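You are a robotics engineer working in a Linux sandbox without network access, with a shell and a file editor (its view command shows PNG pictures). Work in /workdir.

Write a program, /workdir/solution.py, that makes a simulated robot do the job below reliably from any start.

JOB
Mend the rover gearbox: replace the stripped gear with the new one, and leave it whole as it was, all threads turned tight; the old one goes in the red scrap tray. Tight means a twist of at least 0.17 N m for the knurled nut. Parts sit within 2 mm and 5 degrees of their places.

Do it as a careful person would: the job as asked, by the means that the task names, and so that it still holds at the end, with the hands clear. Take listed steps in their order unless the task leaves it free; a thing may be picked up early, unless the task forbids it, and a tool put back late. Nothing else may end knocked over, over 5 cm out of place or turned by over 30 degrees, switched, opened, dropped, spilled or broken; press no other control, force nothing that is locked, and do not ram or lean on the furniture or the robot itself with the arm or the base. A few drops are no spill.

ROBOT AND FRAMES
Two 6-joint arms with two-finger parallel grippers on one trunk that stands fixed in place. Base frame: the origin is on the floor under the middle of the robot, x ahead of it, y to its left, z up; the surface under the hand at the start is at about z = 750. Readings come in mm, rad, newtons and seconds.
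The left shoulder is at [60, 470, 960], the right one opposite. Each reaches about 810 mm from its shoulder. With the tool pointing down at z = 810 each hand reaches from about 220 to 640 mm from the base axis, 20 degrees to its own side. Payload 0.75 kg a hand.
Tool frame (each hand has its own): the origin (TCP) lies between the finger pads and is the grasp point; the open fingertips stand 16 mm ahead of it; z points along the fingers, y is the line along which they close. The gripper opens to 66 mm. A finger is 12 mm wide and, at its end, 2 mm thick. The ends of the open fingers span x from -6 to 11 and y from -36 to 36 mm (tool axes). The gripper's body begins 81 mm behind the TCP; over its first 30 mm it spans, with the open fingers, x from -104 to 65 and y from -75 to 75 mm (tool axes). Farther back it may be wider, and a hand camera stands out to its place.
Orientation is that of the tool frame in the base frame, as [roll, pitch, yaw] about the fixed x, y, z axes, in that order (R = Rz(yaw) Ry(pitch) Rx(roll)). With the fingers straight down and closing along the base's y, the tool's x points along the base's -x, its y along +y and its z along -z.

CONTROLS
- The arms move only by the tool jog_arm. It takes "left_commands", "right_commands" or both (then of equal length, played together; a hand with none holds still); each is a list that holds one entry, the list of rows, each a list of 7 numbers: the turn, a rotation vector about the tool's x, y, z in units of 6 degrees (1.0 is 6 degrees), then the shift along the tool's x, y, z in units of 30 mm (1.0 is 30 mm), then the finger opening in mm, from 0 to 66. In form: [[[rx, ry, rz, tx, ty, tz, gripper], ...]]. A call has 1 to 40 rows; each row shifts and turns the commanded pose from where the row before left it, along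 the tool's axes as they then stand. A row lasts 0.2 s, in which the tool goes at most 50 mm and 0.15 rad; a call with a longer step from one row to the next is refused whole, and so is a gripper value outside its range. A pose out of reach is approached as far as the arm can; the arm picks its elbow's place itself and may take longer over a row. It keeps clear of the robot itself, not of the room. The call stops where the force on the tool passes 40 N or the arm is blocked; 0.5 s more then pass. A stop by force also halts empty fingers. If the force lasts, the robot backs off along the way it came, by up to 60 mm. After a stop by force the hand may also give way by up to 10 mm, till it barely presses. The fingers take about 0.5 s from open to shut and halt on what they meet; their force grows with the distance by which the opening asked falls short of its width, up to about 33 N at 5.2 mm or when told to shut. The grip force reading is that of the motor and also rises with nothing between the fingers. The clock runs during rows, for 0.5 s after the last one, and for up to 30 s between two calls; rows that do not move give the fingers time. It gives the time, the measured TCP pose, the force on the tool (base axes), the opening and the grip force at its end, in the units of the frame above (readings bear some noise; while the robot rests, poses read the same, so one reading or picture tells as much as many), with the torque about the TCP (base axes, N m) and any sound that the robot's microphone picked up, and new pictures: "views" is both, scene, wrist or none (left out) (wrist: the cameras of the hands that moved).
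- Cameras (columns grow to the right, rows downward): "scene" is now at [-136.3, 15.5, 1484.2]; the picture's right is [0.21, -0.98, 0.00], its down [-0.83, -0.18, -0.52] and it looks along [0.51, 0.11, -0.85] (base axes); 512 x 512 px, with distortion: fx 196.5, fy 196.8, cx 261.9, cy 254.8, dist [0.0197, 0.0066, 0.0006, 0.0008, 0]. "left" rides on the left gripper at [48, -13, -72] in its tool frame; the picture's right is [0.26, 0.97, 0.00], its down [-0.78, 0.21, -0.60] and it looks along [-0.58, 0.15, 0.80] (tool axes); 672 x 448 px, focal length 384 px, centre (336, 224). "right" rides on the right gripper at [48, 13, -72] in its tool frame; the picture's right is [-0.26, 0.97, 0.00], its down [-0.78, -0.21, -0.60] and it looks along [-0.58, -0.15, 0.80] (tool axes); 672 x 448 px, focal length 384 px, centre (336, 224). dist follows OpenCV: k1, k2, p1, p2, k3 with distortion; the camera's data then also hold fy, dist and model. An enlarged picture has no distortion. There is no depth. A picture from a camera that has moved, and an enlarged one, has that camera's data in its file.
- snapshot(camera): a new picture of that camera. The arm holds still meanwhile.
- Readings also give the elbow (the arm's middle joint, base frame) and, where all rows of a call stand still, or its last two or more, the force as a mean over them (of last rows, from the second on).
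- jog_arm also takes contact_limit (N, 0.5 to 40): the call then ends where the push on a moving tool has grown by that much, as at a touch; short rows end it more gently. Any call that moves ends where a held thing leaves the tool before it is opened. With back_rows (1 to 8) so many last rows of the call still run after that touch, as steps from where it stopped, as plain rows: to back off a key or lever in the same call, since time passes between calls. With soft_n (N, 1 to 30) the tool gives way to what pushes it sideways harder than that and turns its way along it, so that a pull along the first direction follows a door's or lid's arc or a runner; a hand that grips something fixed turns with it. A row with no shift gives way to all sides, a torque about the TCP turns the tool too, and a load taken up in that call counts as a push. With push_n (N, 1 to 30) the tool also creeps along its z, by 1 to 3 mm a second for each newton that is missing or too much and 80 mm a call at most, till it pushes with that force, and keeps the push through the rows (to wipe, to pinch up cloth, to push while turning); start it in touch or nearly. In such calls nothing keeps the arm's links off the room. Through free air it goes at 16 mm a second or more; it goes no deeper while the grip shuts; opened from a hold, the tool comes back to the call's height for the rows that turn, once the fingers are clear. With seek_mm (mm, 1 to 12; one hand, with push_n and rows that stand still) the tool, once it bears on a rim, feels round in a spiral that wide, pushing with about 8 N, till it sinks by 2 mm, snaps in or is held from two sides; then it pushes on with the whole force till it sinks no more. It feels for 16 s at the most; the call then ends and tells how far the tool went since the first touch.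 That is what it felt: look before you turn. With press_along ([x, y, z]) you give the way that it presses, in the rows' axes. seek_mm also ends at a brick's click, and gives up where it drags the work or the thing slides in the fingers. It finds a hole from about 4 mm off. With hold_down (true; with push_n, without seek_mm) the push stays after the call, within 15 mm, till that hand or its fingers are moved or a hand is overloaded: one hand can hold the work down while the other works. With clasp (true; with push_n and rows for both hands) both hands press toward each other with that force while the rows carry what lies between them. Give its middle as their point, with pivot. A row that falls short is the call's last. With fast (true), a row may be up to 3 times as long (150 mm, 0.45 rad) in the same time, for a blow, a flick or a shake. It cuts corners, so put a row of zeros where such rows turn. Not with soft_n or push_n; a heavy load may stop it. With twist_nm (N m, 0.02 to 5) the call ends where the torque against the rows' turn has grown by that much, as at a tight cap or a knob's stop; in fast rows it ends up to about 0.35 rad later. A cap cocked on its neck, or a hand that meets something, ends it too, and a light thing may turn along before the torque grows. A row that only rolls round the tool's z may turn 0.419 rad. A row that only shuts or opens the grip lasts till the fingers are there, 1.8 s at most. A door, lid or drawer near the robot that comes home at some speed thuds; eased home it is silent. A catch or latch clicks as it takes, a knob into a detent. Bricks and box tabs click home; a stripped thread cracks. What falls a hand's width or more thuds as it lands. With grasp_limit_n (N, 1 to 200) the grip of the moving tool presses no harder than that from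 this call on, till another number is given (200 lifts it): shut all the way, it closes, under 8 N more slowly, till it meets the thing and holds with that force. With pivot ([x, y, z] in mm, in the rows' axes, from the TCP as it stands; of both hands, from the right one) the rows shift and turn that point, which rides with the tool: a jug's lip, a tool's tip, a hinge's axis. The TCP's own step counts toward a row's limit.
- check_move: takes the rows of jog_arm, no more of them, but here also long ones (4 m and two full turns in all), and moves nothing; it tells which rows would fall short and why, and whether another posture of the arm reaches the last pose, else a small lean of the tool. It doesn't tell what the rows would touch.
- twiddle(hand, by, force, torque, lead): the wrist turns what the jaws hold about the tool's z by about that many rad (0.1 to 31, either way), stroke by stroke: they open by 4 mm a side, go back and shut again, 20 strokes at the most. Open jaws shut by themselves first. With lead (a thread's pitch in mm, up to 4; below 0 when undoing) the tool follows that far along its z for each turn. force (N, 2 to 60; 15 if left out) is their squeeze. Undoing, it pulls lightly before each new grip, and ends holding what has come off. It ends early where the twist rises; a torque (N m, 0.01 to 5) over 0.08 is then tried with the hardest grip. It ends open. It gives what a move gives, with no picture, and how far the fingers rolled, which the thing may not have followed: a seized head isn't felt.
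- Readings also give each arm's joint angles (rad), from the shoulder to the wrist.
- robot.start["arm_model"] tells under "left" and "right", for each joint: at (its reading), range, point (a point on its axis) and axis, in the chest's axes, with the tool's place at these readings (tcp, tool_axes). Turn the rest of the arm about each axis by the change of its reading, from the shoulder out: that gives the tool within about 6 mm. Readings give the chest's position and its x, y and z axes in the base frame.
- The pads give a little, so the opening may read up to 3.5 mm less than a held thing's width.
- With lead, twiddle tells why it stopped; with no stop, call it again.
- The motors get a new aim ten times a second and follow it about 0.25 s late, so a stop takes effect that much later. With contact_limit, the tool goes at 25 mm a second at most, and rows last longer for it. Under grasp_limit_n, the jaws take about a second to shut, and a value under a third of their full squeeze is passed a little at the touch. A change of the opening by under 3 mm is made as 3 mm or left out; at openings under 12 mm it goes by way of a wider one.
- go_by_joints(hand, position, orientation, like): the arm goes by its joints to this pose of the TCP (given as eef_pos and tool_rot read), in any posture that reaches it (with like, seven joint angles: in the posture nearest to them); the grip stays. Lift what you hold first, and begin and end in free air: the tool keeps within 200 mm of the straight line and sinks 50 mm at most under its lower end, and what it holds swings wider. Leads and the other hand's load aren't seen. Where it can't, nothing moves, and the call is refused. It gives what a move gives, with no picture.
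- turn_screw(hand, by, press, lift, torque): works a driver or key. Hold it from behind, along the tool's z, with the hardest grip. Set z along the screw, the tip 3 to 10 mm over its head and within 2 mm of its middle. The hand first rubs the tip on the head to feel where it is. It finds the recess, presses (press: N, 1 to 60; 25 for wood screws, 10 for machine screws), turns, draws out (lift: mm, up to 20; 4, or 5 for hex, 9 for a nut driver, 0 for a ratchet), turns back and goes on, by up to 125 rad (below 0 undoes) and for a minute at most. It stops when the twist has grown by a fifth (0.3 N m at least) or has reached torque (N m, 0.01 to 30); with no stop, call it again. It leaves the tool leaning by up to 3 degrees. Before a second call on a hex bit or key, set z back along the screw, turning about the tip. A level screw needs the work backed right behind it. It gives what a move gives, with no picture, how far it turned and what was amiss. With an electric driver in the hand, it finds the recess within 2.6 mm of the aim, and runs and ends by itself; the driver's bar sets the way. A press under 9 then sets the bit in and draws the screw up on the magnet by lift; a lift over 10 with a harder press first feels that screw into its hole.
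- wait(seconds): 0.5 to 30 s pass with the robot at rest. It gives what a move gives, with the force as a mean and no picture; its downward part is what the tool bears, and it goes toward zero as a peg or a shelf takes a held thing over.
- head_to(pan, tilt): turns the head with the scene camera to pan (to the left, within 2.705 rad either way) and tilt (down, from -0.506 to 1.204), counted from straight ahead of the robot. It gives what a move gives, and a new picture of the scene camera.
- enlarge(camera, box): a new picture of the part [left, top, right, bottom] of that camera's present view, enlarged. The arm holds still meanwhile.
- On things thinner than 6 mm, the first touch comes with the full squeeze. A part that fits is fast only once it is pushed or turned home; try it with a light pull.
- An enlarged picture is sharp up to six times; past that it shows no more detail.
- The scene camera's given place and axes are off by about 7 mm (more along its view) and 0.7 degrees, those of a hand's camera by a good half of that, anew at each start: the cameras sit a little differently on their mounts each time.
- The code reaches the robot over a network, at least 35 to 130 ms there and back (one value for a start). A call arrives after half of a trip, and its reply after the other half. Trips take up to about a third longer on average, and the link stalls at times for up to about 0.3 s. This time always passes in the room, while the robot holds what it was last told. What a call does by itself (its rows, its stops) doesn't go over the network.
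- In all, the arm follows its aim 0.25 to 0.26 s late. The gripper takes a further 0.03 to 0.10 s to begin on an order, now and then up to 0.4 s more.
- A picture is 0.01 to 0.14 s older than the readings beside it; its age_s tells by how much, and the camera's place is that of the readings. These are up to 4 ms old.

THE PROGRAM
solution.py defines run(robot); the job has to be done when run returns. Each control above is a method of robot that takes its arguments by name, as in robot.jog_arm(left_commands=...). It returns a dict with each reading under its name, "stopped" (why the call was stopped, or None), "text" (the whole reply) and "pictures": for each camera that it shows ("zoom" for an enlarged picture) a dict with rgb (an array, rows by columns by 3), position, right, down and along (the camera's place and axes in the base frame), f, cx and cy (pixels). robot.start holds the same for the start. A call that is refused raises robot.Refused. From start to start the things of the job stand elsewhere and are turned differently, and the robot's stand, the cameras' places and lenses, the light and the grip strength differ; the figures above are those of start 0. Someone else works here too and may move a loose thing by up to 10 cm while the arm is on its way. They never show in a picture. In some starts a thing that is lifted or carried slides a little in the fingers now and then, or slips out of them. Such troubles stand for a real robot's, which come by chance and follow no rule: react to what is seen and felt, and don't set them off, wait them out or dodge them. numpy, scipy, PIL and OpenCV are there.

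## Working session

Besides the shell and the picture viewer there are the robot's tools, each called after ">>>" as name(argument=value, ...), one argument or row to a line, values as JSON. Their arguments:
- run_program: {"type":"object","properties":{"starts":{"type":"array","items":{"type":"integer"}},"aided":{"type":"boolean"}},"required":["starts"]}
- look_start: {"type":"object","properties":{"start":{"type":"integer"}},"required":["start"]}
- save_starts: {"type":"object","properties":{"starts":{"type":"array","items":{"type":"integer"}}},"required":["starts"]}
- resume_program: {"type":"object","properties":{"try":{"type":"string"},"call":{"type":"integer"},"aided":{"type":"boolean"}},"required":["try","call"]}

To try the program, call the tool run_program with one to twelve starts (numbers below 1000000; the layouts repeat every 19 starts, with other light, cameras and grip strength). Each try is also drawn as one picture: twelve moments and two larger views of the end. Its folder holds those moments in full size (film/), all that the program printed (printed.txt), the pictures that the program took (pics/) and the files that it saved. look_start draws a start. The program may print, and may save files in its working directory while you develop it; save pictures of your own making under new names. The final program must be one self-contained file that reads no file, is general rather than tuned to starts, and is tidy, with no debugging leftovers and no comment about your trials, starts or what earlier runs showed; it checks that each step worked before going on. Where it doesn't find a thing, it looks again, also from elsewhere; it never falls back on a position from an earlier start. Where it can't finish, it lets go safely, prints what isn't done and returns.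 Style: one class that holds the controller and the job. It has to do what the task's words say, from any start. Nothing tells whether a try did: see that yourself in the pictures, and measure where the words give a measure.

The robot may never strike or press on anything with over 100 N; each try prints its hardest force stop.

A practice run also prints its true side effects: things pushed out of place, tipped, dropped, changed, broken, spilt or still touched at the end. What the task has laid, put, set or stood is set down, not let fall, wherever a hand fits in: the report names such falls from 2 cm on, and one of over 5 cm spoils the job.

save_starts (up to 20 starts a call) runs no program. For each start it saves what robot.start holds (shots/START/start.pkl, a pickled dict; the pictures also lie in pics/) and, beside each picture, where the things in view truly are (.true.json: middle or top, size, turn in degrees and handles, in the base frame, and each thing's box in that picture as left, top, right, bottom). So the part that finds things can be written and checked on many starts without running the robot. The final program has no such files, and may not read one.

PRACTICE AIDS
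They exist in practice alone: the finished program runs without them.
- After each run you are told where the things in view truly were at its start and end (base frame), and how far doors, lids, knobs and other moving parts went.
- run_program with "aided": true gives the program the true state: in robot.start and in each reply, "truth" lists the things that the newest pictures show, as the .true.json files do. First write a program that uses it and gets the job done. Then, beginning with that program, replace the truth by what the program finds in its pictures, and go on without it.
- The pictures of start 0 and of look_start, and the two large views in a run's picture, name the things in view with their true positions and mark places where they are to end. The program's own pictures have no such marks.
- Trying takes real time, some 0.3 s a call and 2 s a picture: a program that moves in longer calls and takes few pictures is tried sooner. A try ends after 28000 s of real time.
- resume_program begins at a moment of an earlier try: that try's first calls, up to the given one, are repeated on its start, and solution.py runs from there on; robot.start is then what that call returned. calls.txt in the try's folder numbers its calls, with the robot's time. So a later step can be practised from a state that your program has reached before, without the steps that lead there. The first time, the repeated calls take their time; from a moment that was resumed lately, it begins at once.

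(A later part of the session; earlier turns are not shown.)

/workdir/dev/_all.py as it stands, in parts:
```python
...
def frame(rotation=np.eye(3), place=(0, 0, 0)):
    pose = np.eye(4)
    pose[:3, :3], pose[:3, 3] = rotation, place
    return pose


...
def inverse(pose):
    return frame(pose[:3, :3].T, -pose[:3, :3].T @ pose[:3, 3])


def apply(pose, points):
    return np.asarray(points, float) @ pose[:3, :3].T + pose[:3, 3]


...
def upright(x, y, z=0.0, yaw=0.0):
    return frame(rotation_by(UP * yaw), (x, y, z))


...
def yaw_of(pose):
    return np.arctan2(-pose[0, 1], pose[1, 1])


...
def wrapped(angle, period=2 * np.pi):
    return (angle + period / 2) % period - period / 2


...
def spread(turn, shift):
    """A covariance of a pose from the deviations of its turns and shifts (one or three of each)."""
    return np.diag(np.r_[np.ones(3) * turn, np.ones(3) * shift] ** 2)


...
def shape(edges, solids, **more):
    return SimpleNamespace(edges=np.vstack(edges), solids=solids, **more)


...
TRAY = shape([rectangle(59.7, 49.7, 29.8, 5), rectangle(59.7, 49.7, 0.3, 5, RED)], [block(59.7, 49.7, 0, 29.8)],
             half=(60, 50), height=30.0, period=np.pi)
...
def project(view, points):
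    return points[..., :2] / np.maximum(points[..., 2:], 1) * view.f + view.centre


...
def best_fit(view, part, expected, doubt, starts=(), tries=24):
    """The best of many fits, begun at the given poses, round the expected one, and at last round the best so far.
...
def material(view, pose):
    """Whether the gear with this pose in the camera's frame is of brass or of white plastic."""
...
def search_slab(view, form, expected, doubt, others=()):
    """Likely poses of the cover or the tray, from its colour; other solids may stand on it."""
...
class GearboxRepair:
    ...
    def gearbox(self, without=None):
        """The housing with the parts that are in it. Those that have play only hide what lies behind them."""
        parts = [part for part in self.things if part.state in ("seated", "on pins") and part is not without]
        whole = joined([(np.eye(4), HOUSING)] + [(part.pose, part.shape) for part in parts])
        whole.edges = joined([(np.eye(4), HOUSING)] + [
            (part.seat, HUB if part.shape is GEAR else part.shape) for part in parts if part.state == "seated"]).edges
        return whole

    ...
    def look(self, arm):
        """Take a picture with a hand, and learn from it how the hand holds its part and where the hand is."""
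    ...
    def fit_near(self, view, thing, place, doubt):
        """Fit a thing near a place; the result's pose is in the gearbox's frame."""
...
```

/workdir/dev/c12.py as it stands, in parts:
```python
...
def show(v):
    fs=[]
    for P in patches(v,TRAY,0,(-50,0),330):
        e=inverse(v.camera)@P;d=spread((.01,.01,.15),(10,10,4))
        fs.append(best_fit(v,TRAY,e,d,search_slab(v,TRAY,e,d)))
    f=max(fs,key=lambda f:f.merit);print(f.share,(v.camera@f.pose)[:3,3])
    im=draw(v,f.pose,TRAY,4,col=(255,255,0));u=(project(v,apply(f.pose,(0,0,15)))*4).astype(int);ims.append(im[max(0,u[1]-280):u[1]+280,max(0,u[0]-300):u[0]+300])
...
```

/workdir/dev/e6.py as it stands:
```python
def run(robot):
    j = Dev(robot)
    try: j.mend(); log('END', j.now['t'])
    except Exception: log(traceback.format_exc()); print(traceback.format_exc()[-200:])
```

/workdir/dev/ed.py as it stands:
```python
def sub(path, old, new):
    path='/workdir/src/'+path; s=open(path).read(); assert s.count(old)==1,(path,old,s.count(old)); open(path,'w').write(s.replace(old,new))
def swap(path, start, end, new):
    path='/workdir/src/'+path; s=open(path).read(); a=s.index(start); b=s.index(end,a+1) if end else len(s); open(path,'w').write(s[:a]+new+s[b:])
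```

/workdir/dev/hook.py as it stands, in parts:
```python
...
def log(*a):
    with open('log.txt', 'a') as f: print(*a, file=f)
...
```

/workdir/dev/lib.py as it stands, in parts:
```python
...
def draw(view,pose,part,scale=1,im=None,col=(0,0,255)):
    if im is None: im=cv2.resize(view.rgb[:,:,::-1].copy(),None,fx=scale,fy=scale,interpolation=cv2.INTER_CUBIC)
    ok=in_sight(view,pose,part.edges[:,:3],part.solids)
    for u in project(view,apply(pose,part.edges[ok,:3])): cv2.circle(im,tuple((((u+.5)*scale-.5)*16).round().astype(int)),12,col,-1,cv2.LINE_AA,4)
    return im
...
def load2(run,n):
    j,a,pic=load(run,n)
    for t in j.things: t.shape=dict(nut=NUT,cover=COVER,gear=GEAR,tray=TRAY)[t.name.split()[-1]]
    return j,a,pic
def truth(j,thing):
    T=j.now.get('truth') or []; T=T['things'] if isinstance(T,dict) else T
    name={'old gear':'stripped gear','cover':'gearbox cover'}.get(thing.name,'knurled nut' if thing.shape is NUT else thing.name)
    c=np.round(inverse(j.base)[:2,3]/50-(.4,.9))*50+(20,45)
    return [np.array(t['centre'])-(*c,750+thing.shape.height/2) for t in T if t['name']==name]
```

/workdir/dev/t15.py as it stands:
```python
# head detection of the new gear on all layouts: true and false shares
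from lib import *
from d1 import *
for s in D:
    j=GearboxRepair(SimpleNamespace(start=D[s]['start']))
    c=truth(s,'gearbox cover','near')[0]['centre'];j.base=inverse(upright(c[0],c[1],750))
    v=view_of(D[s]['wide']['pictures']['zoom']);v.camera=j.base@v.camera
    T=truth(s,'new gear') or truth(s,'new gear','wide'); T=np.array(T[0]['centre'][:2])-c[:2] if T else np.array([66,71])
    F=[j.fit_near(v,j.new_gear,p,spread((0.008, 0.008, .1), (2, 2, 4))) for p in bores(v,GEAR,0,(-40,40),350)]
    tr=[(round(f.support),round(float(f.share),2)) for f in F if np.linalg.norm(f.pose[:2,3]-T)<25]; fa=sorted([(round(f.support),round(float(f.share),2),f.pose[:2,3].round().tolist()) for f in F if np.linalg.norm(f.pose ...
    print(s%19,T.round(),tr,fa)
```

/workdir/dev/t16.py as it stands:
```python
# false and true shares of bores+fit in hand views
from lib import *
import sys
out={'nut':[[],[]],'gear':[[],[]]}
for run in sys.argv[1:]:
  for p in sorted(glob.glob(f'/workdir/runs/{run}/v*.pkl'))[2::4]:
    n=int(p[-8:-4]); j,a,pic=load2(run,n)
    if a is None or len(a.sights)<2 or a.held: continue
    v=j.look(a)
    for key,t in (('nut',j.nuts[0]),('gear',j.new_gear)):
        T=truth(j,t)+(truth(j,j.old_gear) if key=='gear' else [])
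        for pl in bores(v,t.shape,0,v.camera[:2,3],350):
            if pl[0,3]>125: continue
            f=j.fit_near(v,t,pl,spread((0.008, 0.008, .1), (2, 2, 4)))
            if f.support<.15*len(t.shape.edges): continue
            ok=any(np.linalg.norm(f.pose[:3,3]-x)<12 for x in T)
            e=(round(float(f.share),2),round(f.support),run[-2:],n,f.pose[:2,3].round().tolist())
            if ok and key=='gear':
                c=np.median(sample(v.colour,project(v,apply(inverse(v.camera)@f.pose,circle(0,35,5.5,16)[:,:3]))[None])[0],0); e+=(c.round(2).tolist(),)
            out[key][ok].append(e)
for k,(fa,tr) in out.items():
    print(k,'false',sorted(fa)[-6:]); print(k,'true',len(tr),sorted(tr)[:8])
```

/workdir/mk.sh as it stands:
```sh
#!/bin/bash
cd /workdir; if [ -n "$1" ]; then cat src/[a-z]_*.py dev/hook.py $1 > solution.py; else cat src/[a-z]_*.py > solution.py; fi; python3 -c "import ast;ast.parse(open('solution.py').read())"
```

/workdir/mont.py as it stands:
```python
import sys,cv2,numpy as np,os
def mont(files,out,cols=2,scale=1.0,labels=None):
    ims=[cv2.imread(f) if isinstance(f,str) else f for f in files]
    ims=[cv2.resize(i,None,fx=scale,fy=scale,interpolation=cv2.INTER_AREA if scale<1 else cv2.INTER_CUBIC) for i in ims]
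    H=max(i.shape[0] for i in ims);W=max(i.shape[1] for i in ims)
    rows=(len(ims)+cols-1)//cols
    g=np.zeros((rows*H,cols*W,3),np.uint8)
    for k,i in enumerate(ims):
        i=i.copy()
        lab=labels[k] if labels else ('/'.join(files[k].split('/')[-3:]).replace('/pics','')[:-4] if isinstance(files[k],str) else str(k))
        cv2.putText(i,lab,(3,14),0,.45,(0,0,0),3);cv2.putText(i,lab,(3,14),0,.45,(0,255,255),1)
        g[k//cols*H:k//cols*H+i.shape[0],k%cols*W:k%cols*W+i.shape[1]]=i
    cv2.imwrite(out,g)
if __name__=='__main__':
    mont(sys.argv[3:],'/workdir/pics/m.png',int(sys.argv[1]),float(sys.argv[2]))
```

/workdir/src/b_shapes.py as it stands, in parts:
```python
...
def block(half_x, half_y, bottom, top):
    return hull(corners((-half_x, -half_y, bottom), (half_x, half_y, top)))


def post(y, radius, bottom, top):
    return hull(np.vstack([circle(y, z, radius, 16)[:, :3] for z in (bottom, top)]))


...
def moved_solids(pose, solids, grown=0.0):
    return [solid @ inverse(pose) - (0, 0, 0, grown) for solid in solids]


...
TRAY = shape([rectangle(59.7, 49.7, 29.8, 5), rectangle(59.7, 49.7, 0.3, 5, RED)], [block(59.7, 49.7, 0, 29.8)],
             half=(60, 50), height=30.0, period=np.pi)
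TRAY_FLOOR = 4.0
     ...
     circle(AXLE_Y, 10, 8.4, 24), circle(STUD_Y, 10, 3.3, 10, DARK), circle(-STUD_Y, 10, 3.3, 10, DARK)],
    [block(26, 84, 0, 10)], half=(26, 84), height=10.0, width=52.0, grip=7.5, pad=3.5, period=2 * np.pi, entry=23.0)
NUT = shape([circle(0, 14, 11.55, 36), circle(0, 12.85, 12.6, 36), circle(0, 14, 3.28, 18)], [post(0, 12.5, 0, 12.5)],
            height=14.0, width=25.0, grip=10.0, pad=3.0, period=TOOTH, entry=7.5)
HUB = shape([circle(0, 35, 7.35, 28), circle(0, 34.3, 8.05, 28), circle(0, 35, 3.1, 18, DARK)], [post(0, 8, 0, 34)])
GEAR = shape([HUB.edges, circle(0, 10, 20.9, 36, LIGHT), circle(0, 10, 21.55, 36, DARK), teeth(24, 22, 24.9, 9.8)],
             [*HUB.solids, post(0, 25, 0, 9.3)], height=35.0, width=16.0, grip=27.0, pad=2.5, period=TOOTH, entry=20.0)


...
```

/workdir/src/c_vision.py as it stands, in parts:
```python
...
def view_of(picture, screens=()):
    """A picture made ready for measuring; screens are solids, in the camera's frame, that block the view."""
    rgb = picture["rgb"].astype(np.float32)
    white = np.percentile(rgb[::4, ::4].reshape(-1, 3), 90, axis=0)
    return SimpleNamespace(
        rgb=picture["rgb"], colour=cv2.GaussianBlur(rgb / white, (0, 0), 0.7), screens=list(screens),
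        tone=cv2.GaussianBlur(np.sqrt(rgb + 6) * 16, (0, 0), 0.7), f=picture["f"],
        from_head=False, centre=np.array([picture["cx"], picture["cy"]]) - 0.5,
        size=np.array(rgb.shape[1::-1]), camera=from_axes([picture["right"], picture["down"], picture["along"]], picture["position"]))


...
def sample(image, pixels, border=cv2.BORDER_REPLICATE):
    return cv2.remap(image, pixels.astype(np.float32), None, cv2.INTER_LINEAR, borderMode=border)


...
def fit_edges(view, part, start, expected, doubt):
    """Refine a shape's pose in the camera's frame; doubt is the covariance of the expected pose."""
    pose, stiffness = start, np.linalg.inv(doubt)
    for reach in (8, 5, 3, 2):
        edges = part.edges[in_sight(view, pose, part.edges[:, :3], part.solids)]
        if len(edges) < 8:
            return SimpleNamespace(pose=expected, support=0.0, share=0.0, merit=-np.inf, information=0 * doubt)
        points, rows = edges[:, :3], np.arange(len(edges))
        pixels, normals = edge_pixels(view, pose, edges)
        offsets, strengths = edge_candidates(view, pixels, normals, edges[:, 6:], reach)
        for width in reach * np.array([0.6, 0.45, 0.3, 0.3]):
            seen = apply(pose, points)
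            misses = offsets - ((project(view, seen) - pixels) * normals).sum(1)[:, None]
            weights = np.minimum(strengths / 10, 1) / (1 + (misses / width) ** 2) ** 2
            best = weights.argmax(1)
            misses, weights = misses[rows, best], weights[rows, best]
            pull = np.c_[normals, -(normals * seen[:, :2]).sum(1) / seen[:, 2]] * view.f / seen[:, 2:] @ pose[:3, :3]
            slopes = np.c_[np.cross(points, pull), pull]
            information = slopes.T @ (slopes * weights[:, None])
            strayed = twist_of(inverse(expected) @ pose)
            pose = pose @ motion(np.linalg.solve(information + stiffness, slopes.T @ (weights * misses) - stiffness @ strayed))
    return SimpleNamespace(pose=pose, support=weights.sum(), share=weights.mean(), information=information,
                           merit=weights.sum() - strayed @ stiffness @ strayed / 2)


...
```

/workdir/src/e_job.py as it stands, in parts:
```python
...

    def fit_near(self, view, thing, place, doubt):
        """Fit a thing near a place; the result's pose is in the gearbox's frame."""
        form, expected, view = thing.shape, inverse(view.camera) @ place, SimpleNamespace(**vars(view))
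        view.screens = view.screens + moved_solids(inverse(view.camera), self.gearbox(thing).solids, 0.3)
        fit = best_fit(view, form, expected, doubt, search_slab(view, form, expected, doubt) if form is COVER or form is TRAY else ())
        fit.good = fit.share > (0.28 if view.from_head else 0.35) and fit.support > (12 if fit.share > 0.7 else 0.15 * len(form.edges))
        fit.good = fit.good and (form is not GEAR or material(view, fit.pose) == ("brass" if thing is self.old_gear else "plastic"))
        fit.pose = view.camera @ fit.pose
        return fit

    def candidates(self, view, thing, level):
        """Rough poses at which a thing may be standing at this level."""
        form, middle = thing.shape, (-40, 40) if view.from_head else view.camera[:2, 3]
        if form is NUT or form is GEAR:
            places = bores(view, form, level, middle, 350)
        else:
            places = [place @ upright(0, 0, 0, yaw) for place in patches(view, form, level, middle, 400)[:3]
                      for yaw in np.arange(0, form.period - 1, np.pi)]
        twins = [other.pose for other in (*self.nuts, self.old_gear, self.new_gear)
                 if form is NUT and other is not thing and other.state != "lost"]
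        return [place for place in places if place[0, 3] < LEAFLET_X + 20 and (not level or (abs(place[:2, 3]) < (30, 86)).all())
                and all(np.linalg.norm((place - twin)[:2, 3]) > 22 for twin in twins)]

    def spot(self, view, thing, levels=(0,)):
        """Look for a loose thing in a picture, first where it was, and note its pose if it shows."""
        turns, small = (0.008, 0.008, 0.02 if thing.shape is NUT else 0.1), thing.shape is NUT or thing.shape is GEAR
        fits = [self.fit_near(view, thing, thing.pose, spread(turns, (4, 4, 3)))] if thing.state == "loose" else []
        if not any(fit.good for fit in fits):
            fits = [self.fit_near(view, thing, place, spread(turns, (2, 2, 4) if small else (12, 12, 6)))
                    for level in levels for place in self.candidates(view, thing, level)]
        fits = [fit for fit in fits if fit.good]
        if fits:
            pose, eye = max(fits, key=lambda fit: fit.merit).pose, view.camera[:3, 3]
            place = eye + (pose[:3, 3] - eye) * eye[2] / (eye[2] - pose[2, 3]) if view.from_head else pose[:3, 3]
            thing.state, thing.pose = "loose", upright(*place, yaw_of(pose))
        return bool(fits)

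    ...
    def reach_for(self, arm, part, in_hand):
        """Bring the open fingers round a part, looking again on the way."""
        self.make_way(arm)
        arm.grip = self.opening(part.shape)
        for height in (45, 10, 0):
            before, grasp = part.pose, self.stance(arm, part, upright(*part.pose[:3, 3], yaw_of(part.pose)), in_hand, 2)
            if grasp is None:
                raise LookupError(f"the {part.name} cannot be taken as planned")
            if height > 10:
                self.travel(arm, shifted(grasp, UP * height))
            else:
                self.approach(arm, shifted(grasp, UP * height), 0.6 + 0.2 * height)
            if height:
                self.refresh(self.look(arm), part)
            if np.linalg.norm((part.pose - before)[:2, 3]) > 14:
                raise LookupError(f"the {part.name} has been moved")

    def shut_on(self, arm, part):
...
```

```bash
cd /workdir/dev && export OMP_NUM_THREADS=1 OPENBLAS_NUM_THREADS=1 && cat lib.py ed.py d1.py && ls ../runs/018_start55 ../runs/018_start55/pics | head -50; python3 lg.py 018_start55 0 100 3
```

```text
import sys,glob,pickle,time
sys.path[:0]=['/workdir','/workdir/dev']
open('/workdir/dev/_all.py','w').write(''.join(open(f).read() for f in sorted(glob.glob('/workdir/src/[a-z]_*.py'))));exec(compile(open('/workdir/dev/_all.py').read(),'/workdir/dev/_all.py','exec'))
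from mont import mont
np.set_printoptions(suppress=True,linewidth=200)
def draw(view,pose,part,scale=1,im=None,col=(0,0,255)):
    if im is None: im=cv2.resize(view.rgb[:,:,::-1].copy(),None,fx=scale,fy=scale,interpolation=cv2.INTER_CUBIC)
    ok=in_sight(view,pose,part.edges[:,:3],part.solids)
    for u in project(view,apply(pose,part.edges[ok,:3])): cv2.circle(im,tuple((((u+.5)*scale-.5)*16).round().astype(int)),12,col,-1,cv2.LINE_AA,4)
    return im
def load(run,n):
    d=pickle.load(open(f'/workdir/runs/{run}/v{n:04d}.pkl','rb'));j=GearboxRepair.__new__(GearboxRepair);j.__dict__.update(d['state']);j.note=lambda *a:None
    name,pic=list(d['reply']['pictures'].items())[-1];j.robot=SimpleNamespace(snapshot=lambda **k:d['reply'],enlarge=lambda **k:d['reply'])
    return j,({a.name:a for a in j.arms}.get(name)),pic
def load2(run,n):
    j,a,pic=load(run,n)
    for t in j.things: t.shape=dict(nut=NUT,cover=COVER,gear=GEAR,tray=TRAY)[t.name.split()[-1]]
    return j,a,pic
def truth(j,thing):
    T=j.now.get('truth') or []; T=T['things'] if isinstance(T,dict) else T
    name={'old gear':'stripped gear','cover':'gearbox cover'}.get(thing.name,'knurled nut' if thing.shape is NUT else thing.name)
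    c=np.round(inverse(j.base)[:2,3]/50-(.4,.9))*50+(20,45)
    return [np.array(t['centre'])-(*c,750+thing.shape.height/2) for t in T if t['name']==name]
def sub(path, old, new):
    path='/workdir/src/'+path; s=open(path).read(); assert s.count(old)==1,(path,old,s.count(old)); open(path,'w').write(s.replace(old,new))
def swap(path, start, end, new):
    path='/workdir/src/'+path; s=open(path).read(); a=s.index(start); b=s.index(end,a+1) if end else len(s); open(path,'w').write(s[:a]+new+s[b:])
import pickle,glob,sys
sys.path[:0]=['/workdir']
from mont import mont
D={int(f.split('start')[1].split('/')[0]):pickle.load(open(f,'rb')) for f in sorted(glob.glob('/workdir/runs/0[01][90]_start*/log.pkl'))}
def truth(s,name,key='start'):
    T=D[s][key]['truth'];T=T['things'] if isinstance(T,dict) else T
    return [t for t in T if t['name']==name]
if __name__=='__main__':
    mont([D[s]['wide']['pictures']['zoom']['rgb'][:,:,::-1].copy() for s in D],'pics/m.png',5,.78,[str(s) for s in D])
../runs/018_start55:
calls.txt
film
film.png
log.txt
pics
printed.txt
solution.py
trace.txt
v0003.pkl
v0004.pkl
v0005.pkl
v0007.pkl
v0009.pkl
v0012.pkl
v0014.pkl
v0016.pkl
v0017.pkl
v0019.pkl

../runs/018_start55/pics:
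000_left.json
000_left.png
000_right.json
000_right.png
000_scene.json
000_scene.png
004_scene.json
004_scene.png
005_zoom.json
005_zoom.png
006_zoom.json
006_zoom.png
009_right.json
009_right.png
011_right.json
011_right.png
015_left.json
015_left.png
018_left.json
018_left.png
020_zoom.json
020_zoom.png
021_zoom.json
021_zoom.png
024_left.json
024_left.png
## 5 get_bearings [right]
7 sight r OK 310 0.59 [0.5,1.36,-0.27] [10.9,-3.6,-1] maha 0.8
8 jog6 r [-57.5,-67.8,198] m[2.5,2.2,-7] tilt [-0.5,-0.6] roll 0.22 gap 65.9 F [3.7,4.8,0.9] 0.04
9 sight r OK 259 0.53 [-0.05,0.24,-0.18] [0.7,-1.9,-0.7] maha 1.4
## 9 get_bearings [left]
10 jog11 r [-88.7,-411.7,261.4] m[1.8,2.7,1.1] tilt [-1.2,2.2] roll 0.22 gap 65.9 F [2.8,0.4,0.7] -0.02
12 sight l OK 308 0.64 [-0.37,-0.68,-2.39] [10.8,-1.5,-3.3] maha 0.9
13 jog6 l [-58.8,70,199] m[1.2,0,-6] tilt [-0.4,0.5] roll -0.24 gap 65.9 F [2.7,-4.5,-0.1] -0.07
14 sight l OK 279 0.54 [-0.16,0.05,0.21] [0.3,0.5,-0.2] maha 0.9
## 14 find [scrap tray]
15 jog11 l [-89.1,423.3,264.5] m[0.3,-3.2,-0.8] tilt [0.3,-0.6] roll -0.21 gap 65.9 F [1.4,-1,1] 0.04
16 fit scrap tray OK 93 0.73 [-6,-234.3,-5.4] yaw 94.3 tilt [0.5,0] T[-9,-234,0],-86,0
16 fit scrap tray OK 68 0.54 [1,-222.4,-1] yaw 4.2 tilt [0.1,0] T[-9,-234,0],-86,0
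## 16 find [new gear]
17 fit new gear OK 85 0.35 [-139,19.3,0.8] yaw -3.1 tilt [0,-0] T[-139,19,-0.5],154,0
17 fit new gear -- 12 0.27 [65.8,-79,7.6] yaw 1 tilt [0.1,0]
18 jog12 l [-185.6,22.5,195.2] m[-1.9,3.3,0.2] tilt [0.1,-0.2] roll -1.32 gap 65.9 F [-1.4,5.8,-0.1] -0.04
19 sight l OK 177 0.43 [0.12,-0.07,0.06] [0.9,0.4,-0.3] maha 0.2
19 fit new gear -- 66 0.27 [-139.9,18.8,2.7] yaw -3.3 tilt [0,0]
19 fit new gear -- 66 0.27 [-140.1,18.8,3.2] yaw -3.3 tilt [-0,0]
19 fit new gear -- 13 0.72 [117.6,-36,3.8] yaw 0 tilt [0,0]
19 fit new gear -- 9 0.43 [117,101.4,-1.2] yaw 0.5 tilt [0,-0]
19 fit new gear -- 15 0.35 [22,74.3,67.3] yaw 0 tilt [0,-0.1]
## raised find error("OpenCV(4.12) /io/opencv/modules/imgproc/src/imgwarp.cpp:1703: error: (-215:Assertion failed) !_map1.empty() in function remap\n")
Traceback (most recent call last):
 File "solution.py",line 1447,in f
 try: r = inner(self,*a,**k)
 ~~~~~^^^^^^^^^^^^^^^
 File "solution.py",line 953,in find
 if view and self.spot(view,thing,(0,65,80,NUT_Z)):
 ~~~~~~~~~^^^^^^^^^^^^^^^^^^^^^^^^^^^^^^^^^
 File "solution.py",line 913,in spot
 fits = [self.fit_near(view,thing,place,spread(turns,(2,2,4) if small else (12,12,6)))
 ~~~~~~~~~~~~~^^^^^^^^^^^^^^^^^^^^^^^^^^^^^^^^^^^^^^^^^^^^^^^^^^^^^^^^^^^^^^^^^^^^^^^^
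 File "solution.py",line 1422,in fit_near
 f = GearboxRepair.fit_near(self,view,thing,place,doubt)
 File "solution.py",line 892,in fit_near
 fit.good = fit.good and (form is not GEAR or is_brass(view,fit.pose) == (thing is self.old_gear))
 ~~~~~~~~^^^^^^^^^^^^^^^^
 File "solution.py",line 422,in is_brass
 red,_,blue = np.median(sample(view.colour,project(view,apply(pose,points[in_sight(view,pose,points)]))[None])[0],axis=0)
 ~~~~~~^^^^^^^^^^^^^^^^^^^^^^^^^^^^^^^^^^^^^^^^^^^^^^^^^^^^^^^^^^^^^^^^^^^^^^^^^^^^^^^^^^^^^
 File "solution.py",line 323,in sample
 return cv2.remap(image,pixels.astype(np.float32),None,cv2.INTER_LINEAR,borderMode=border)
 ~~~~~~~~~^^^^^^^^^^^^^^^^^^^^^^^^^^^^^^^^^^^^^^^^^^^^^^^^^^^^^^^^^^^^^^^^^^^^^^^^^^^^^
cv2.error: OpenCV(4.12) /io/opencv/modules/imgproc/src/imgwarp.cpp:1703: error: (-215:Assertion failed) !_map1.empty() in function remap


Traceback (most recent call last):
 File "solution.py",line 1462,in run
 try: j.mend(); log(END,j.now[t])
 ~~~~~~^^
 File "solution.py",line 1367,in mend
 self.get_ready()
 ~~~~~~~~~~~~~~^^
 File "solution.py",line 1253,in get_ready
 self.find(self.new_gear)
 ~~~~~~~~~^^^^^^^^^^^^^^^
 File "solution.py",line 1447,in f
 try: r = inner(self,*a,**k)
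 ~~~~~^^^^^^^^^^^^^^^
 File "solution.py",line 953,in find
 if view and self.spot(view,thing,(0,65,80,NUT_Z)):
 ~~~~~~~~~^^^^^^^^^^^^^^^^^^^^^^^^^^^^^^^^^
 File "solution.py",line 913,in spot
 fits = [self.fit_near(view,thing,place,spread(turns,(2,2,4) if small else (12,12,6)))
 ~~~~~~~~~~~~~^^^^^^^^^^^^^^^^^^^^^^^^^^^^^^^^^^^^^^^^^^^^^^^^^^^^^^^^^^^^^^^^^^^^^^^^
 File "solution.py",line 1422,in fit_near
 f = GearboxRepair.fit_near(self,view,thing,place,doubt)
 File "solution.py",line 892,in fit_near
 fit.good = fit.good and (form is not GEAR or is_brass(view,fit.pose) == (thing is self.old_gear))
 ~~~~~~~~^^^^^^^^^^^^^^^^
 File "solution.py",line 422,in is_brass
 red,_,blue = np.median(sample(view.colour,project(view,apply(pose,points[in_sight(view,pose,points)]))[None])[0],axis=0)
 ~~~~~~^^^^^^^^^^^^^^^^^^^^^^^^^^^^^^^^^^^^^^^^^^^^^^^^^^^^^^^^^^^^^^^^^^^^^^^^^^^^^^^^^^^^^
 File "solution.py",line 323,in sample
 return cv2.remap(image,pixels.astype(np.float32),None,cv2.INTER_LINEAR,borderMode=border)
 ~~~~~~~~~^^^^^^^^^^^^^^^^^^^^^^^^^^^^^^^^^^^^^^^^^^^^^^^^^^^^^^^^^^^^^^^^^^^^^^^^^^^^^
cv2.error: OpenCV(4.12) /io/opencv/modules/imgproc/src/imgwarp.cpp:1703: error: (-215:Assertion failed) !_map1.empty() in function remap
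```

View /workdir/runs/018_start55/pics/024_left.png

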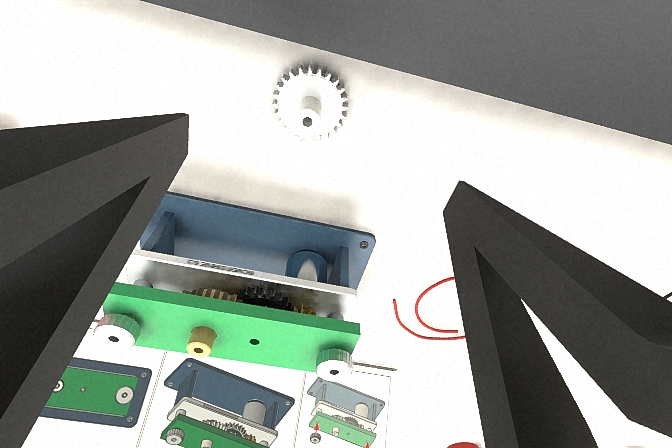

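```bash
cd /workdir/dev && export OMP_NUM_THREADS=1 OPENBLAS_NUM_THREADS=1 && cat > t18.py <<'E'
from lib import *
j,a,pic=load2('018_start55',19); v=j.look(a); t=j.new_gear
f=j.fit_near(v,t,t.pose,spread((.008,.008,.1),(4,4,3)))
pose=inverse(v.camera)@f.pose
u=project(v,apply(pose,t.shape.edges[:,:3])); c=(u.min(0)+u.max(0))/2; h=np.ptp(u,axis=0).max()*.7
S=8; raw=cv2.resize(v.rgb[:,:,::-1].copy(),None,fx=S,fy=S,interpolation=cv2.INTER_CUBIC); im=draw(v,pose,t.shape,S,raw.copy(),(0,0,255))
M=np.array([[1,0,0],[0,1,0]])*300/(h*S); M[:,2]=300-c*S*300/(h*S)
cv2.imwrite('/workdir/pics/g55.png',np.hstack([cv2.warpAffine(x,M,(600,600),flags=cv2.INTER_AREA) for x in (raw,im)]))
print(f.share,f.support,np.percentile(v.rgb.reshape(-1,3),[50,75,90,99],axis=0))
for r in sorted(glob.glob('/workdir/runs/01[678]_start*')):
    P=sorted(glob.glob(r+'/pics/*_left.png'))+sorted(glob.glob(r+'/pics/*_right.png'))
    print(r[-11:],[round(float((cv2.imread(p).min(2)>=250).mean()),2) for p in P[::max(1,len(P)//12)]])
E
python3 t18.py
```

```text
0.2739181889284808 66.28820172069236 [[119. 151. 138.]
 [254. 254. 254.]
 [255. 255. 255.]
 [255. 255. 255.]]
/016_start0 [0.0, 0.2]
017_start38 [0.0, 0.0, 0.0, 0.05, 0.0, 0.0, 0.0, 0.0, 0.0, 0.0, 0.0, 0.03, 0.0]
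017_start40 [0.0, 0.0, 0.0, 0.0, 0.0, 0.0, 0.0, 0.0, 0.01, 0.0, 0.02, 0.07, 0.0, 0.0]
017_start44 [0.04, 0.09, 0.0, 0.0, 0.0, 0.01, 0.03, 0.0, 0.12, 0.02, 0.13, 0.01, 0.0, 0.01, 0.02]
017_start45 [0.0, 0.03, 0.0, 0.0, 0.0, 0.0, 0.0, 0.01, 0.0, 0.02, 0.02, 0.01, 0.05]
018_start46 [0.01, 0.02, 0.02, 0.07, 0.0, 0.0, 0.18, 0.0, 0.0, 0.07, 0.0, 0.01, 0.0, 0.0]
018_start48 [0.0, 0.0, 0.0, 0.0, 0.0, 0.0, 0.0, 0.0, 0.0, 0.0, 0.0, 0.0, 0.0]
018_start53 [0.0, 0.0, 0.0, 0.0, 0.12, 0.02, 0.0, 0.0, 0.0, 0.2, 0.0, 0.0, 0.0, 0.0]
018_start55 [0.07, 0.27, 0.12, 0.35, 0.0, 0.0, 0.0]
```

View /workdir/pics/g55.png

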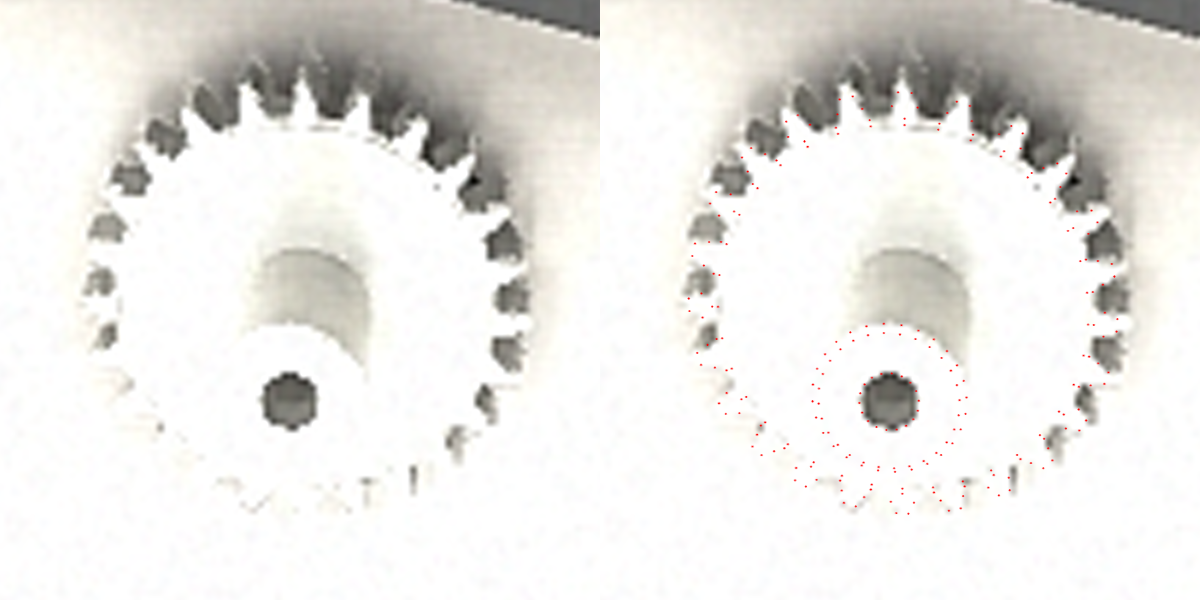

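```bash
cd /workdir/dev && export OMP_NUM_THREADS=1 OPENBLAS_NUM_THREADS=1 && cp -r ../src ../src_old4 && python3 - <<'E'
from ed import *
sub('c_vision.py','''        tone=cv2.GaussianBlur(np.sqrt(rgb + 6) * 16, (0, 0), 0.7), f=picture["f"],
''','''        tone=cv2.GaussianBlur(np.sqrt(rgb + 6) * 16, (0, 0), 0.7), f=picture["f"],
        glare=(cv2.blur(rgb.min(2), (3, 3)) > 246).astype(np.float32),
''')
sub('c_vision.py','''    """Refine a shape's pose in the camera's frame; doubt is the covariance of the expected pose."""
''','''    """Refine a shape's pose in the camera's frame; doubt is the covariance of the expected pose.
    Support counts the edge points that were found, and share sets that against those that ought to show."""
''')
sub('c_vision.py','''    return SimpleNamespace(pose=pose, support=weights.sum(), share=weights.mean(), information=information,
''','''    showing = len(edges) - 0.7 * sample(view.glare, pixels[None])[0] @ (1 - weights)
    return SimpleNamespace(pose=pose, support=weights.sum(), share=weights.sum() / showing, information=information,
''')
sub('e_job.py','''        fit.good = fit.share > (0.28 if view.from_head else 0.35) and fit.support > (12 if fit.share > 0.7 else 0.15 * len(form.edges))
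''','''        least = 12 if form is TRAY and fit.share > 0.7 else 0.15 * len(form.edges)
        fit.good = fit.support > least and fit.share > (0.28 if view.from_head else 0.33)
''')
E
python3 t18.py | head -1; (python3 t16.py 018_start55 018_start53 018_start46 017_start44 > /tmp/a.txt &  python3 t15.py > /tmp/b.txt; wait); cat /tmp/a.txt /tmp/b.txt
```

```text
0.3842647267794858 66.28820172069236 [[119. 151. 138.]
nut false [(0.27, 17, '44', 203, [-122.0, 5.0]), (0.27, 20, '53', 107, [-93.0, -32.0]), (0.28, 16, '44', 182, [-123.0, 7.0]), (0.28, 19, '44', 210, [-133.0, 5.0]), (0.34, 17, '44', 196, [-130.0, 8.0]), (0.34, 17, '53', 49, [-94.0, -55.0])]
nut true 7 [(0.48, 41, '46', 291, [-94.0, 345.0]), (0.5, 35, '46', 140, [7.0, 323.0]), (0.5, 36, '46', 312, [-94.0, 345.0]), (0.6, 54, '53', 251, [-90.0, 311.0]), (0.65, 59, '46', 140, [-92.0, 345.0]), (0.65, 59, '53', 251, [-3.0, 308.0]), (0.67, 60, '53', 314, [-3.0, 309.0])]
gear false []
gear true 14 [(0.45, 97, '46', 37, [-110.0, -33.0], [1.1200000047683716, 1.149999976158142, 1.190000057220459]), (0.46, 77, '44', 182, [65.0, 72.0], [1.0499999523162842, 1.059999942779541, 1.0800000429153442]), (0.49, 92, '46', 59, [-109.0, -33.0], [1.090000033378601, 1.1200000047683716, 1.159999966621399]), (0.5, 79, '44', 189, [65.0, 72.0], [1.0499999523162842, 1.0499999523162842, 1.059999942779541]), (0.5, 81, '44', 203, [66.0, 71.0], [1.0499999523162842, 1.059999942779541, 1.0800000429153442]), (0.5, 81, '44', 210, [65.0, 72.0], [1.0499999523162842, 1.059999942779541, 1.0800000429153442]), (0.5, 106, '46', 116, [-109.0, -33.0], [1.0199999809265137, 1.0399999618530273, 1.059999942779541]), (0.51, 82, '44', 217, [65.0, 71.0], [1.0499999523162842, 1.059999942779541, 1.0700000524520874])]
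0 [ -48. -242.] [(89, 0.39)] [(52, 0.23, [198.0, -103.0]), (55, 0.24, [202.0, -0.0])]
1 [-148. -158.] [(86, 0.35)] [(60, 0.27, [196.0, 26.0]), (60, 0.27, [198.0, -76.0])]
2 [-85.  79.] [(100, 0.44)] [(55, 0.24, [150.0, -248.0]), (55, 0.25, [178.0, 61.0])]
3 [-91.  12.] [(115, 0.49)] [(53, 0.24, [309.0, -56.0]), (64, 0.29, [202.0, -169.0])]
4 [-89. -30.] [(126, 0.52)] [(58, 0.26, [187.0, 1.0]), (60, 0.27, [190.0, -101.0])]
5 [-74.  44.] [(107, 0.45)] [(53, 0.24, [217.0, -115.0]), (54, 0.24, [214.0, -218.0])]
6 [66. 71.] [] [(57, 0.26, [215.0, -209.0]), (58, 0.26, [217.0, -105.0])]
7 [-124.   60.] [(100, 0.43)] [(56, 0.25, [183.0, -207.0]), (60, 0.27, [194.0, -104.0])]
8 [-109.  -33.] [(64, 0.34)] [(58, 0.3, [305.0, 85.0]), (60, 0.31, [230.0, -77.0])]
9 [-113.  -56.] [(98, 0.43)] [(55, 0.24, [191.0, -112.0]), (59, 0.26, [181.0, -10.0])]
10 [-146.    6.] [(89, 0.38)] [(56, 0.25, [186.0, -143.0]), (58, 0.26, [196.0, -41.0])]
11 [-91. -41.] [(113, 0.49)] [(57, 0.26, [182.0, -147.0]), (75, 0.33, [-24.0, -199.0])]
12 [-42. 145.] [(103, 0.46)] [(50, 0.22, [175.0, -154.0]), (54, 0.24, [184.0, -255.0])]
13 [-122.  -44.] [(102, 0.43)] [(52, 0.23, [166.0, 54.0]), (56, 0.25, [155.0, -253.0])]
14 [-78.  43.] [(110, 0.47)] [(57, 0.25, [141.0, -193.0]), (60, 0.27, [147.0, -91.0])]
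15 [-79. -38.] [(102, 0.46)] [(53, 0.34, [278.0, 174.0]), (57, 0.28, [218.0, -149.0])]
16 [-112.   29.] [(93, 0.4)] [(56, 0.25, [188.0, -75.0]), (56, 0.25, [190.0, -179.0])]
17 [-139.   19.] [(81, 0.33)] [(53, 0.24, [296.0, -126.0]), (56, 0.25, [190.0, -195.0])]
18 [ -97. -223.] [(110, 0.49)] [(52, 0.23, [174.0, -250.0]), (53, 0.24, [177.0, -148.0])]
```

```bash
cd /workdir/runs && for k in "nut" "new gear" "old gear" "cover" "scrap tray"; do echo "$k fit:" $(cat 018*/log.txt 017*/log.txt | grep -E "^[0-9]+ +fit (left |right )?$k OK" | sed -E 's/.* OK ([0-9]+) ([0-9.]+) .*/\2\/\1/' | sort -n | head -8); echo "$k hold:" $(cat 018*/log.txt 017*/log.txt| grep -E "^[0-9]+ +hold (left |right )?$k " | sed -E 's/.* (OK|FAILED) ([0-9]+) ([0-9.]+) .*/\3\/\2/' | sort -n | head -8); done; cat 018*/log.txt | grep -E " sight . OK" | sed -E 's/.* OK ([0-9]+) ([0-9.]+) .*/\2\/\1/' | sort -n | head -12 | xargs;  cat 018*/log.txt | grep -E " sight . --" | sed -E 's/.* -- ([0-9]+) ([0-9.]+) .*/\2\/\1/' | sort -n | tail -22 | xargs
```

```text
nut fit: 0.36/32 0.37/33 0.38/19 0.38/19 0.41/20 0.41/21 0.42/21 0.42/21
nut hold: 0.42/19 0.44/18 0.45/29 0.46/19 0.46/31 0.49/21 0.49/22 0.49/34
new gear fit: 0.35/85 0.37/86 0.38/70 0.38/92 0.39/69 0.4/75 0.4/98 0.42/79
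new gear hold: 0.48/66 0.48/66 0.49/67 0.5/54 0.5/55 0.51/56 0.51/56 0.51/57
old gear fit: 0.38/50 0.38/72 0.39/34 0.39/94 0.4/35 0.41/34 0.41/35 0.41/36
old gear hold: 0.44/58 0.45/55 0.45/59 0.46/57 0.46/70 0.47/58 0.47/66 0.47/66
cover fit: 0.6/58 0.6/60 0.62/88 0.64/64 0.64/65 0.65/63 0.66/65 0.67/67
cover hold: 0.54/54 0.57/57 0.59/59 0.63/62 0.64/65 0.64/65 0.64/66 0.65/65
scrap tray fit: 0.37/46 0.38/48 0.39/49 0.39/49 0.39/49 0.39/49 0.39/49 0.39/50
scrap tray hold:
0.41/69 0.41/70 0.41/71 0.42/71 0.42/72 0.42/72 0.42/73 0.43/177 0.43/47 0.43/52 0.43/71 0.43/73
0.24/124 0.37/61 0.39/17 0.48/12 0.86/9 0.89/12 0.93/17 0.96/11 0.97/11 0.97/12 0.97/13 0.98/13 0.98/13 0.98/8 0.99/15 0.99/18 0.99/18 0.99/19 0.99/9 1.0/11 1.0/17 1.0/19
```

```bash
cd /workdir/dev && export OMP_NUM_THREADS=1 OPENBLAS_NUM_THREADS=1 && python3 - <<'E'
from ed import *
swap('e_job.py','    def fit_near(','    def candidates(','''    def fit_near(self, view, thing, place, doubt):
        """Fit a thing near a place; the result's pose is in the gearbox's frame."""
        form, expected, view = thing.shape, inverse(view.camera) @ place, SimpleNamespace(**vars(view))
        view.screens = view.screens + moved_solids(inverse(view.camera), self.gearbox(thing).solids, 0.3)
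        fit = best_fit(view, form, expected, doubt, () if form.round else search_slab(view, form, expected, doubt))
        enough = fit.support > (12 if form is TRAY and fit.share > 0.7 else 0.15 * len(form.edges))
        fit.good = enough and fit.share > (0.28 if form.round or view.from_head else 0.35)
        if fit.good and form is GEAR:
            fit.good = material(view, fit.pose) == ("brass" if thing is self.old_gear else "plastic")
        fit.pose = view.camera @ fit.pose
        return fit

''')
sub('e_job.py','''        if form is NUT or form is GEAR:
            places = bores''','''        if form.round:
            places = bores''')
swap('e_job.py','        turns, small =','        if fits:\n','''        turns, small = (0.008, 0.008, 0.02 if thing.shape is NUT else 0.1), thing.shape.round
        fits = [self.fit_near(view, thing, thing.pose, spread(turns, (4, 4, 3)))] if thing.state == "loose" else []
        fits = [fit for fit in fits if fit.good]
        if not any(small or fit.share > 0.6 for fit in fits):
            elsewhere = [self.fit_near(view, thing, place, spread(turns, (2, 2, 4) if small else (12, 12, 6)))
                         for level in levels for place in self.candidates(view, thing, level)]
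            fits += [fit for fit in elsewhere if fit.good and fit.support > 24]
''')
sub('b_shapes.py','half=(60, 50), height=30.0, period=np.pi)','round=False, half=(60, 50), height=30.0, period=np.pi)')
sub('b_shapes.py','''[block(26, 84, 0, 10)], half=(26, 84), height=10.0, width=52.0, grip=7.5, pad=3.5, period=2 * np.pi, entry=23.0)''','''[block(26, 84, 0, 10)], round=False, half=(26, 84),
    height=10.0, width=52.0, grip=7.5, pad=3.5, period=2 * np.pi, entry=23.0)''')
sub('b_shapes.py','''            height=14.0, width=25.0''','''            round=True, height=14.0, width=25.0''')
sub('b_shapes.py','''[*HUB.solids, post(0, 25, 0, 9.3)], height=35.0''','''[*HUB.solids, post(0, 25, 0, 9.3)],
             round=True, height=35.0''')
E
grep -n "def spot" -A18 ../src/e_job.py | head -24
cat > t19.py <<'E'
# tray and cover spotting on recorded hand pictures, also with a wrong last place
from lib import *
import re
for run in sys.argv[1:]:
    for l in open(f'/workdir/runs/{run}/log.txt'):
        m=re.match(r'(\d+) +fit (scrap tray|cover) OK',l)
        if not m: continue
        n=int(m[1]); j,a,pic=load2(run,n)
        t=j.tray if m[2]!='cover' else j.cover
        if a is None or t.state!='loose': continue
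        v=j.look(a); T=truth(j,t); p0=t.pose; o=[]
        for d in ((0,0),(45,0),(0,-40)):
            t.pose=p0@upright(*d); t0=time.time(); ok=j.spot(v,t); o.append((ok,(t.pose[:3,3]-T[0]).round().tolist() if T else None,round(np.degrees(wrapped(yaw_of(t.pose)-yaw_of(p0)))),round(time.time()-t0,1)))
        print(run[-2:],n,t.name,o)
E
(python3 t19.py 018_start46 017_start44 | uniq > /tmp/a.txt & python3 t19.py 018_start48 018_start53 | uniq > /tmp/b.txt; wait); cat /tmp/a.txt /tmp/b.txt
```

```text
68:    def spot(self, view, thing, levels=(0,)):
69-        """Look for a loose thing in a picture, first where it was, and note its pose if it shows."""
70-        turns, small = (0.008, 0.008, 0.02 if thing.shape is NUT else 0.1), thing.shape.round
71-        fits = [self.fit_near(view, thing, thing.pose, spread(turns, (4, 4, 3)))] if thing.state == "loose" else []
72-        fits = [fit for fit in fits if fit.good]
73-        if not any(small or fit.share > 0.6 for fit in fits):
74-            elsewhere = [self.fit_near(view, thing, place, spread(turns, (2, 2, 4) if small else (12, 12, 6)))
75-                         for level in levels for place in self.candidates(view, thing, level)]
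76-            fits += [fit for fit in elsewhere if fit.good and fit.support > 24]
77-        if fits:
78-            pose, eye = max(fits, key=lambda fit: fit.merit).pose, view.camera[:3, 3]
79-            place = eye + (pose[:3, 3] - eye) * eye[2] / (eye[2] - pose[2, 3]) if view.from_head else pose[:3, 3]
80-            thing.state, thing.pose = "loose", upright(*place, yaw_of(pose))
81-        return bool(fits)
82-
83:    def spot_on_pins(self, view, part):
84-        doubt = spread((0.03, 0.03, 0.1 if part.shape is GEAR else 0.03), 4)
85-        fits = [self.fit_near(view, part, shifted(part.seat, UP * rise), doubt) for rise in np.arange(0, part.shape.entry + 3, 5)]
86-        fit = max(fits, key=lambda each: (each.good, each.merit))
87-        if fit.good and (part is self.cover or np.linalg.norm((fit.pose - part.seat)[:2, 3]) < 4):
88-            part.state, part.pose = "on pins", fit.pose
89-        return part.state == "on pins"
90-
91-    def look_from(self, x, y, yaw):
46 167 cover [(True, [-1.0, 2.0, 1.0], 0, 0.5), (True, [-1.0, 2.0, 1.0], 0, 1.3), (True, [-1.0, 2.0, 1.0], 0, 1.3)]
46 185 scrap tray [(True, [-1.0, -3.0, 1.0], 0, 0.4), (False, [20.0, 37.0, 0.0], 0, 1.2), (False, [32.0, -22.0, 0.0], 0, 1.2)]
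46 234 cover [(True, [-1.0, 1.0, 1.0], 0, 0.4), (True, [-1.0, 1.0, 1.0], 0, 1.3), (True, [-1.0, 1.0, 1.0], 0, 1.3)]
46 237 cover [(True, [-0.0, 0.0, 1.0], 0, 0.4), (True, [-0.0, 0.0, 1.0], 0, 1.3), (True, [-0.0, 0.0, 1.0], 0, 1.3)]
44 161 cover [(True, [-0.0, -1.0, 0.0], 0, 0.4), (True, [-0.0, -1.0, 0.0], 0, 1.3), (True, [-0.0, -1.0, 0.0], 0, 1.3)]
48 163 cover [(True, [-1.0, 1.0, -0.0], 0, 0.5), (True, [-1.0, 1.0, -0.0], 0, 1.3), (True, [-1.0, 1.0, -0.0], 0, 1.3)]
48 187 scrap tray [(True, [-1.0, -2.0, 1.0], -1, 0.4), (False, [31.0, 31.0, 0.0], 0, 1.1), (False, [27.0, -29.0, 0.0], 0, 1.1)]
48 229 cover [(True, [2.0, 6.0, 1.0], 0, 0.4), (True, [2.0, 6.0, 1.0], 0, 1.3), (True, [2.0, 6.0, 1.0], 0, 1.3)]
48 232 cover [(True, [-0.0, -1.0, 1.0], 0, 1.3), (True, [-0.0, -1.0, 1.0], 0, 1.3), (True, [-0.0, -1.0, 1.0], 0, 1.3)]
48 234 cover [(True, [-1.0, -0.0, -0.0], 0, 0.4), (True, [-1.0, -0.0, -0.0], 0, 1.3), (True, [-1.0, -0.0, -0.0], 0, 1.3)]
48 236 cover [(True, [-0.0, -0.0, 0.0], 0, 0.4), (True, [-0.0, -10.0, 0.0], 180, 1.3), (True, [-0.0, -10.0, 0.0], 180, 1.3)]
53 160 cover [(True, [-1.0, -1.0, 1.0], 0, 0.4), (True, [-1.0, -40.0, 1.0], -180, 1.3), (True, [-1.0, -40.0, 1.0], -180, 1.4)]
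53 177 scrap tray [(True, [3.0, 0.0, -0.0], 0, 0.6), (False, [-8.0, 45.0, 0.0], 0, 0.6), (False, [39.0, 7.0, 0.0], 0, 0.6)]
53 218 cover [(True, [-0.0, -0.0, 1.0], 0, 0.5), (True, [-0.0, -0.0, 0.0], 0, 1.6), (True, [-0.0, -0.0, 0.0], 0, 1.3)]
53 221 cover [(True, [-0.0, -1.0, 1.0], 0, 0.4), (True, [-0.0, -1.0, 1.0], 0, 1.3), (True, [-0.0, -1.0, 1.0], 0, 1.4)]
```

```bash
cd /workdir/dev && export OMP_NUM_THREADS=1 OPENBLAS_NUM_THREADS=1 && python3 - <<'E'
from ed import *
sub('e_job.py','''            if np.linalg.norm((part.pose - before)[:2, 3]) > 14:
                raise''','''            if np.linalg.norm((part.pose - before)[:2, 3]) > 14:
                part.state = "lost"
                raise''')
E
(python3 rp.py 018_start46 > /tmp/a.txt & python3 rp.py 018_start53 > /tmp/b.txt; wait); cat /tmp/a.txt /tmp/b.txt; cd .. && ./mk.sh dev/e6.py
```

```text
018_start46 anchored 57 support 4361 rms [0.4  0.33 0.7 ] max [0.8 0.9 2.1] mean [-0.18 -0.03 -0.09]
018_start53 anchored 57 support 4987 rms [0.4  0.32 0.61] max [0.9 0.7 1.3] mean [-0.13  0.07 -0.47]
```

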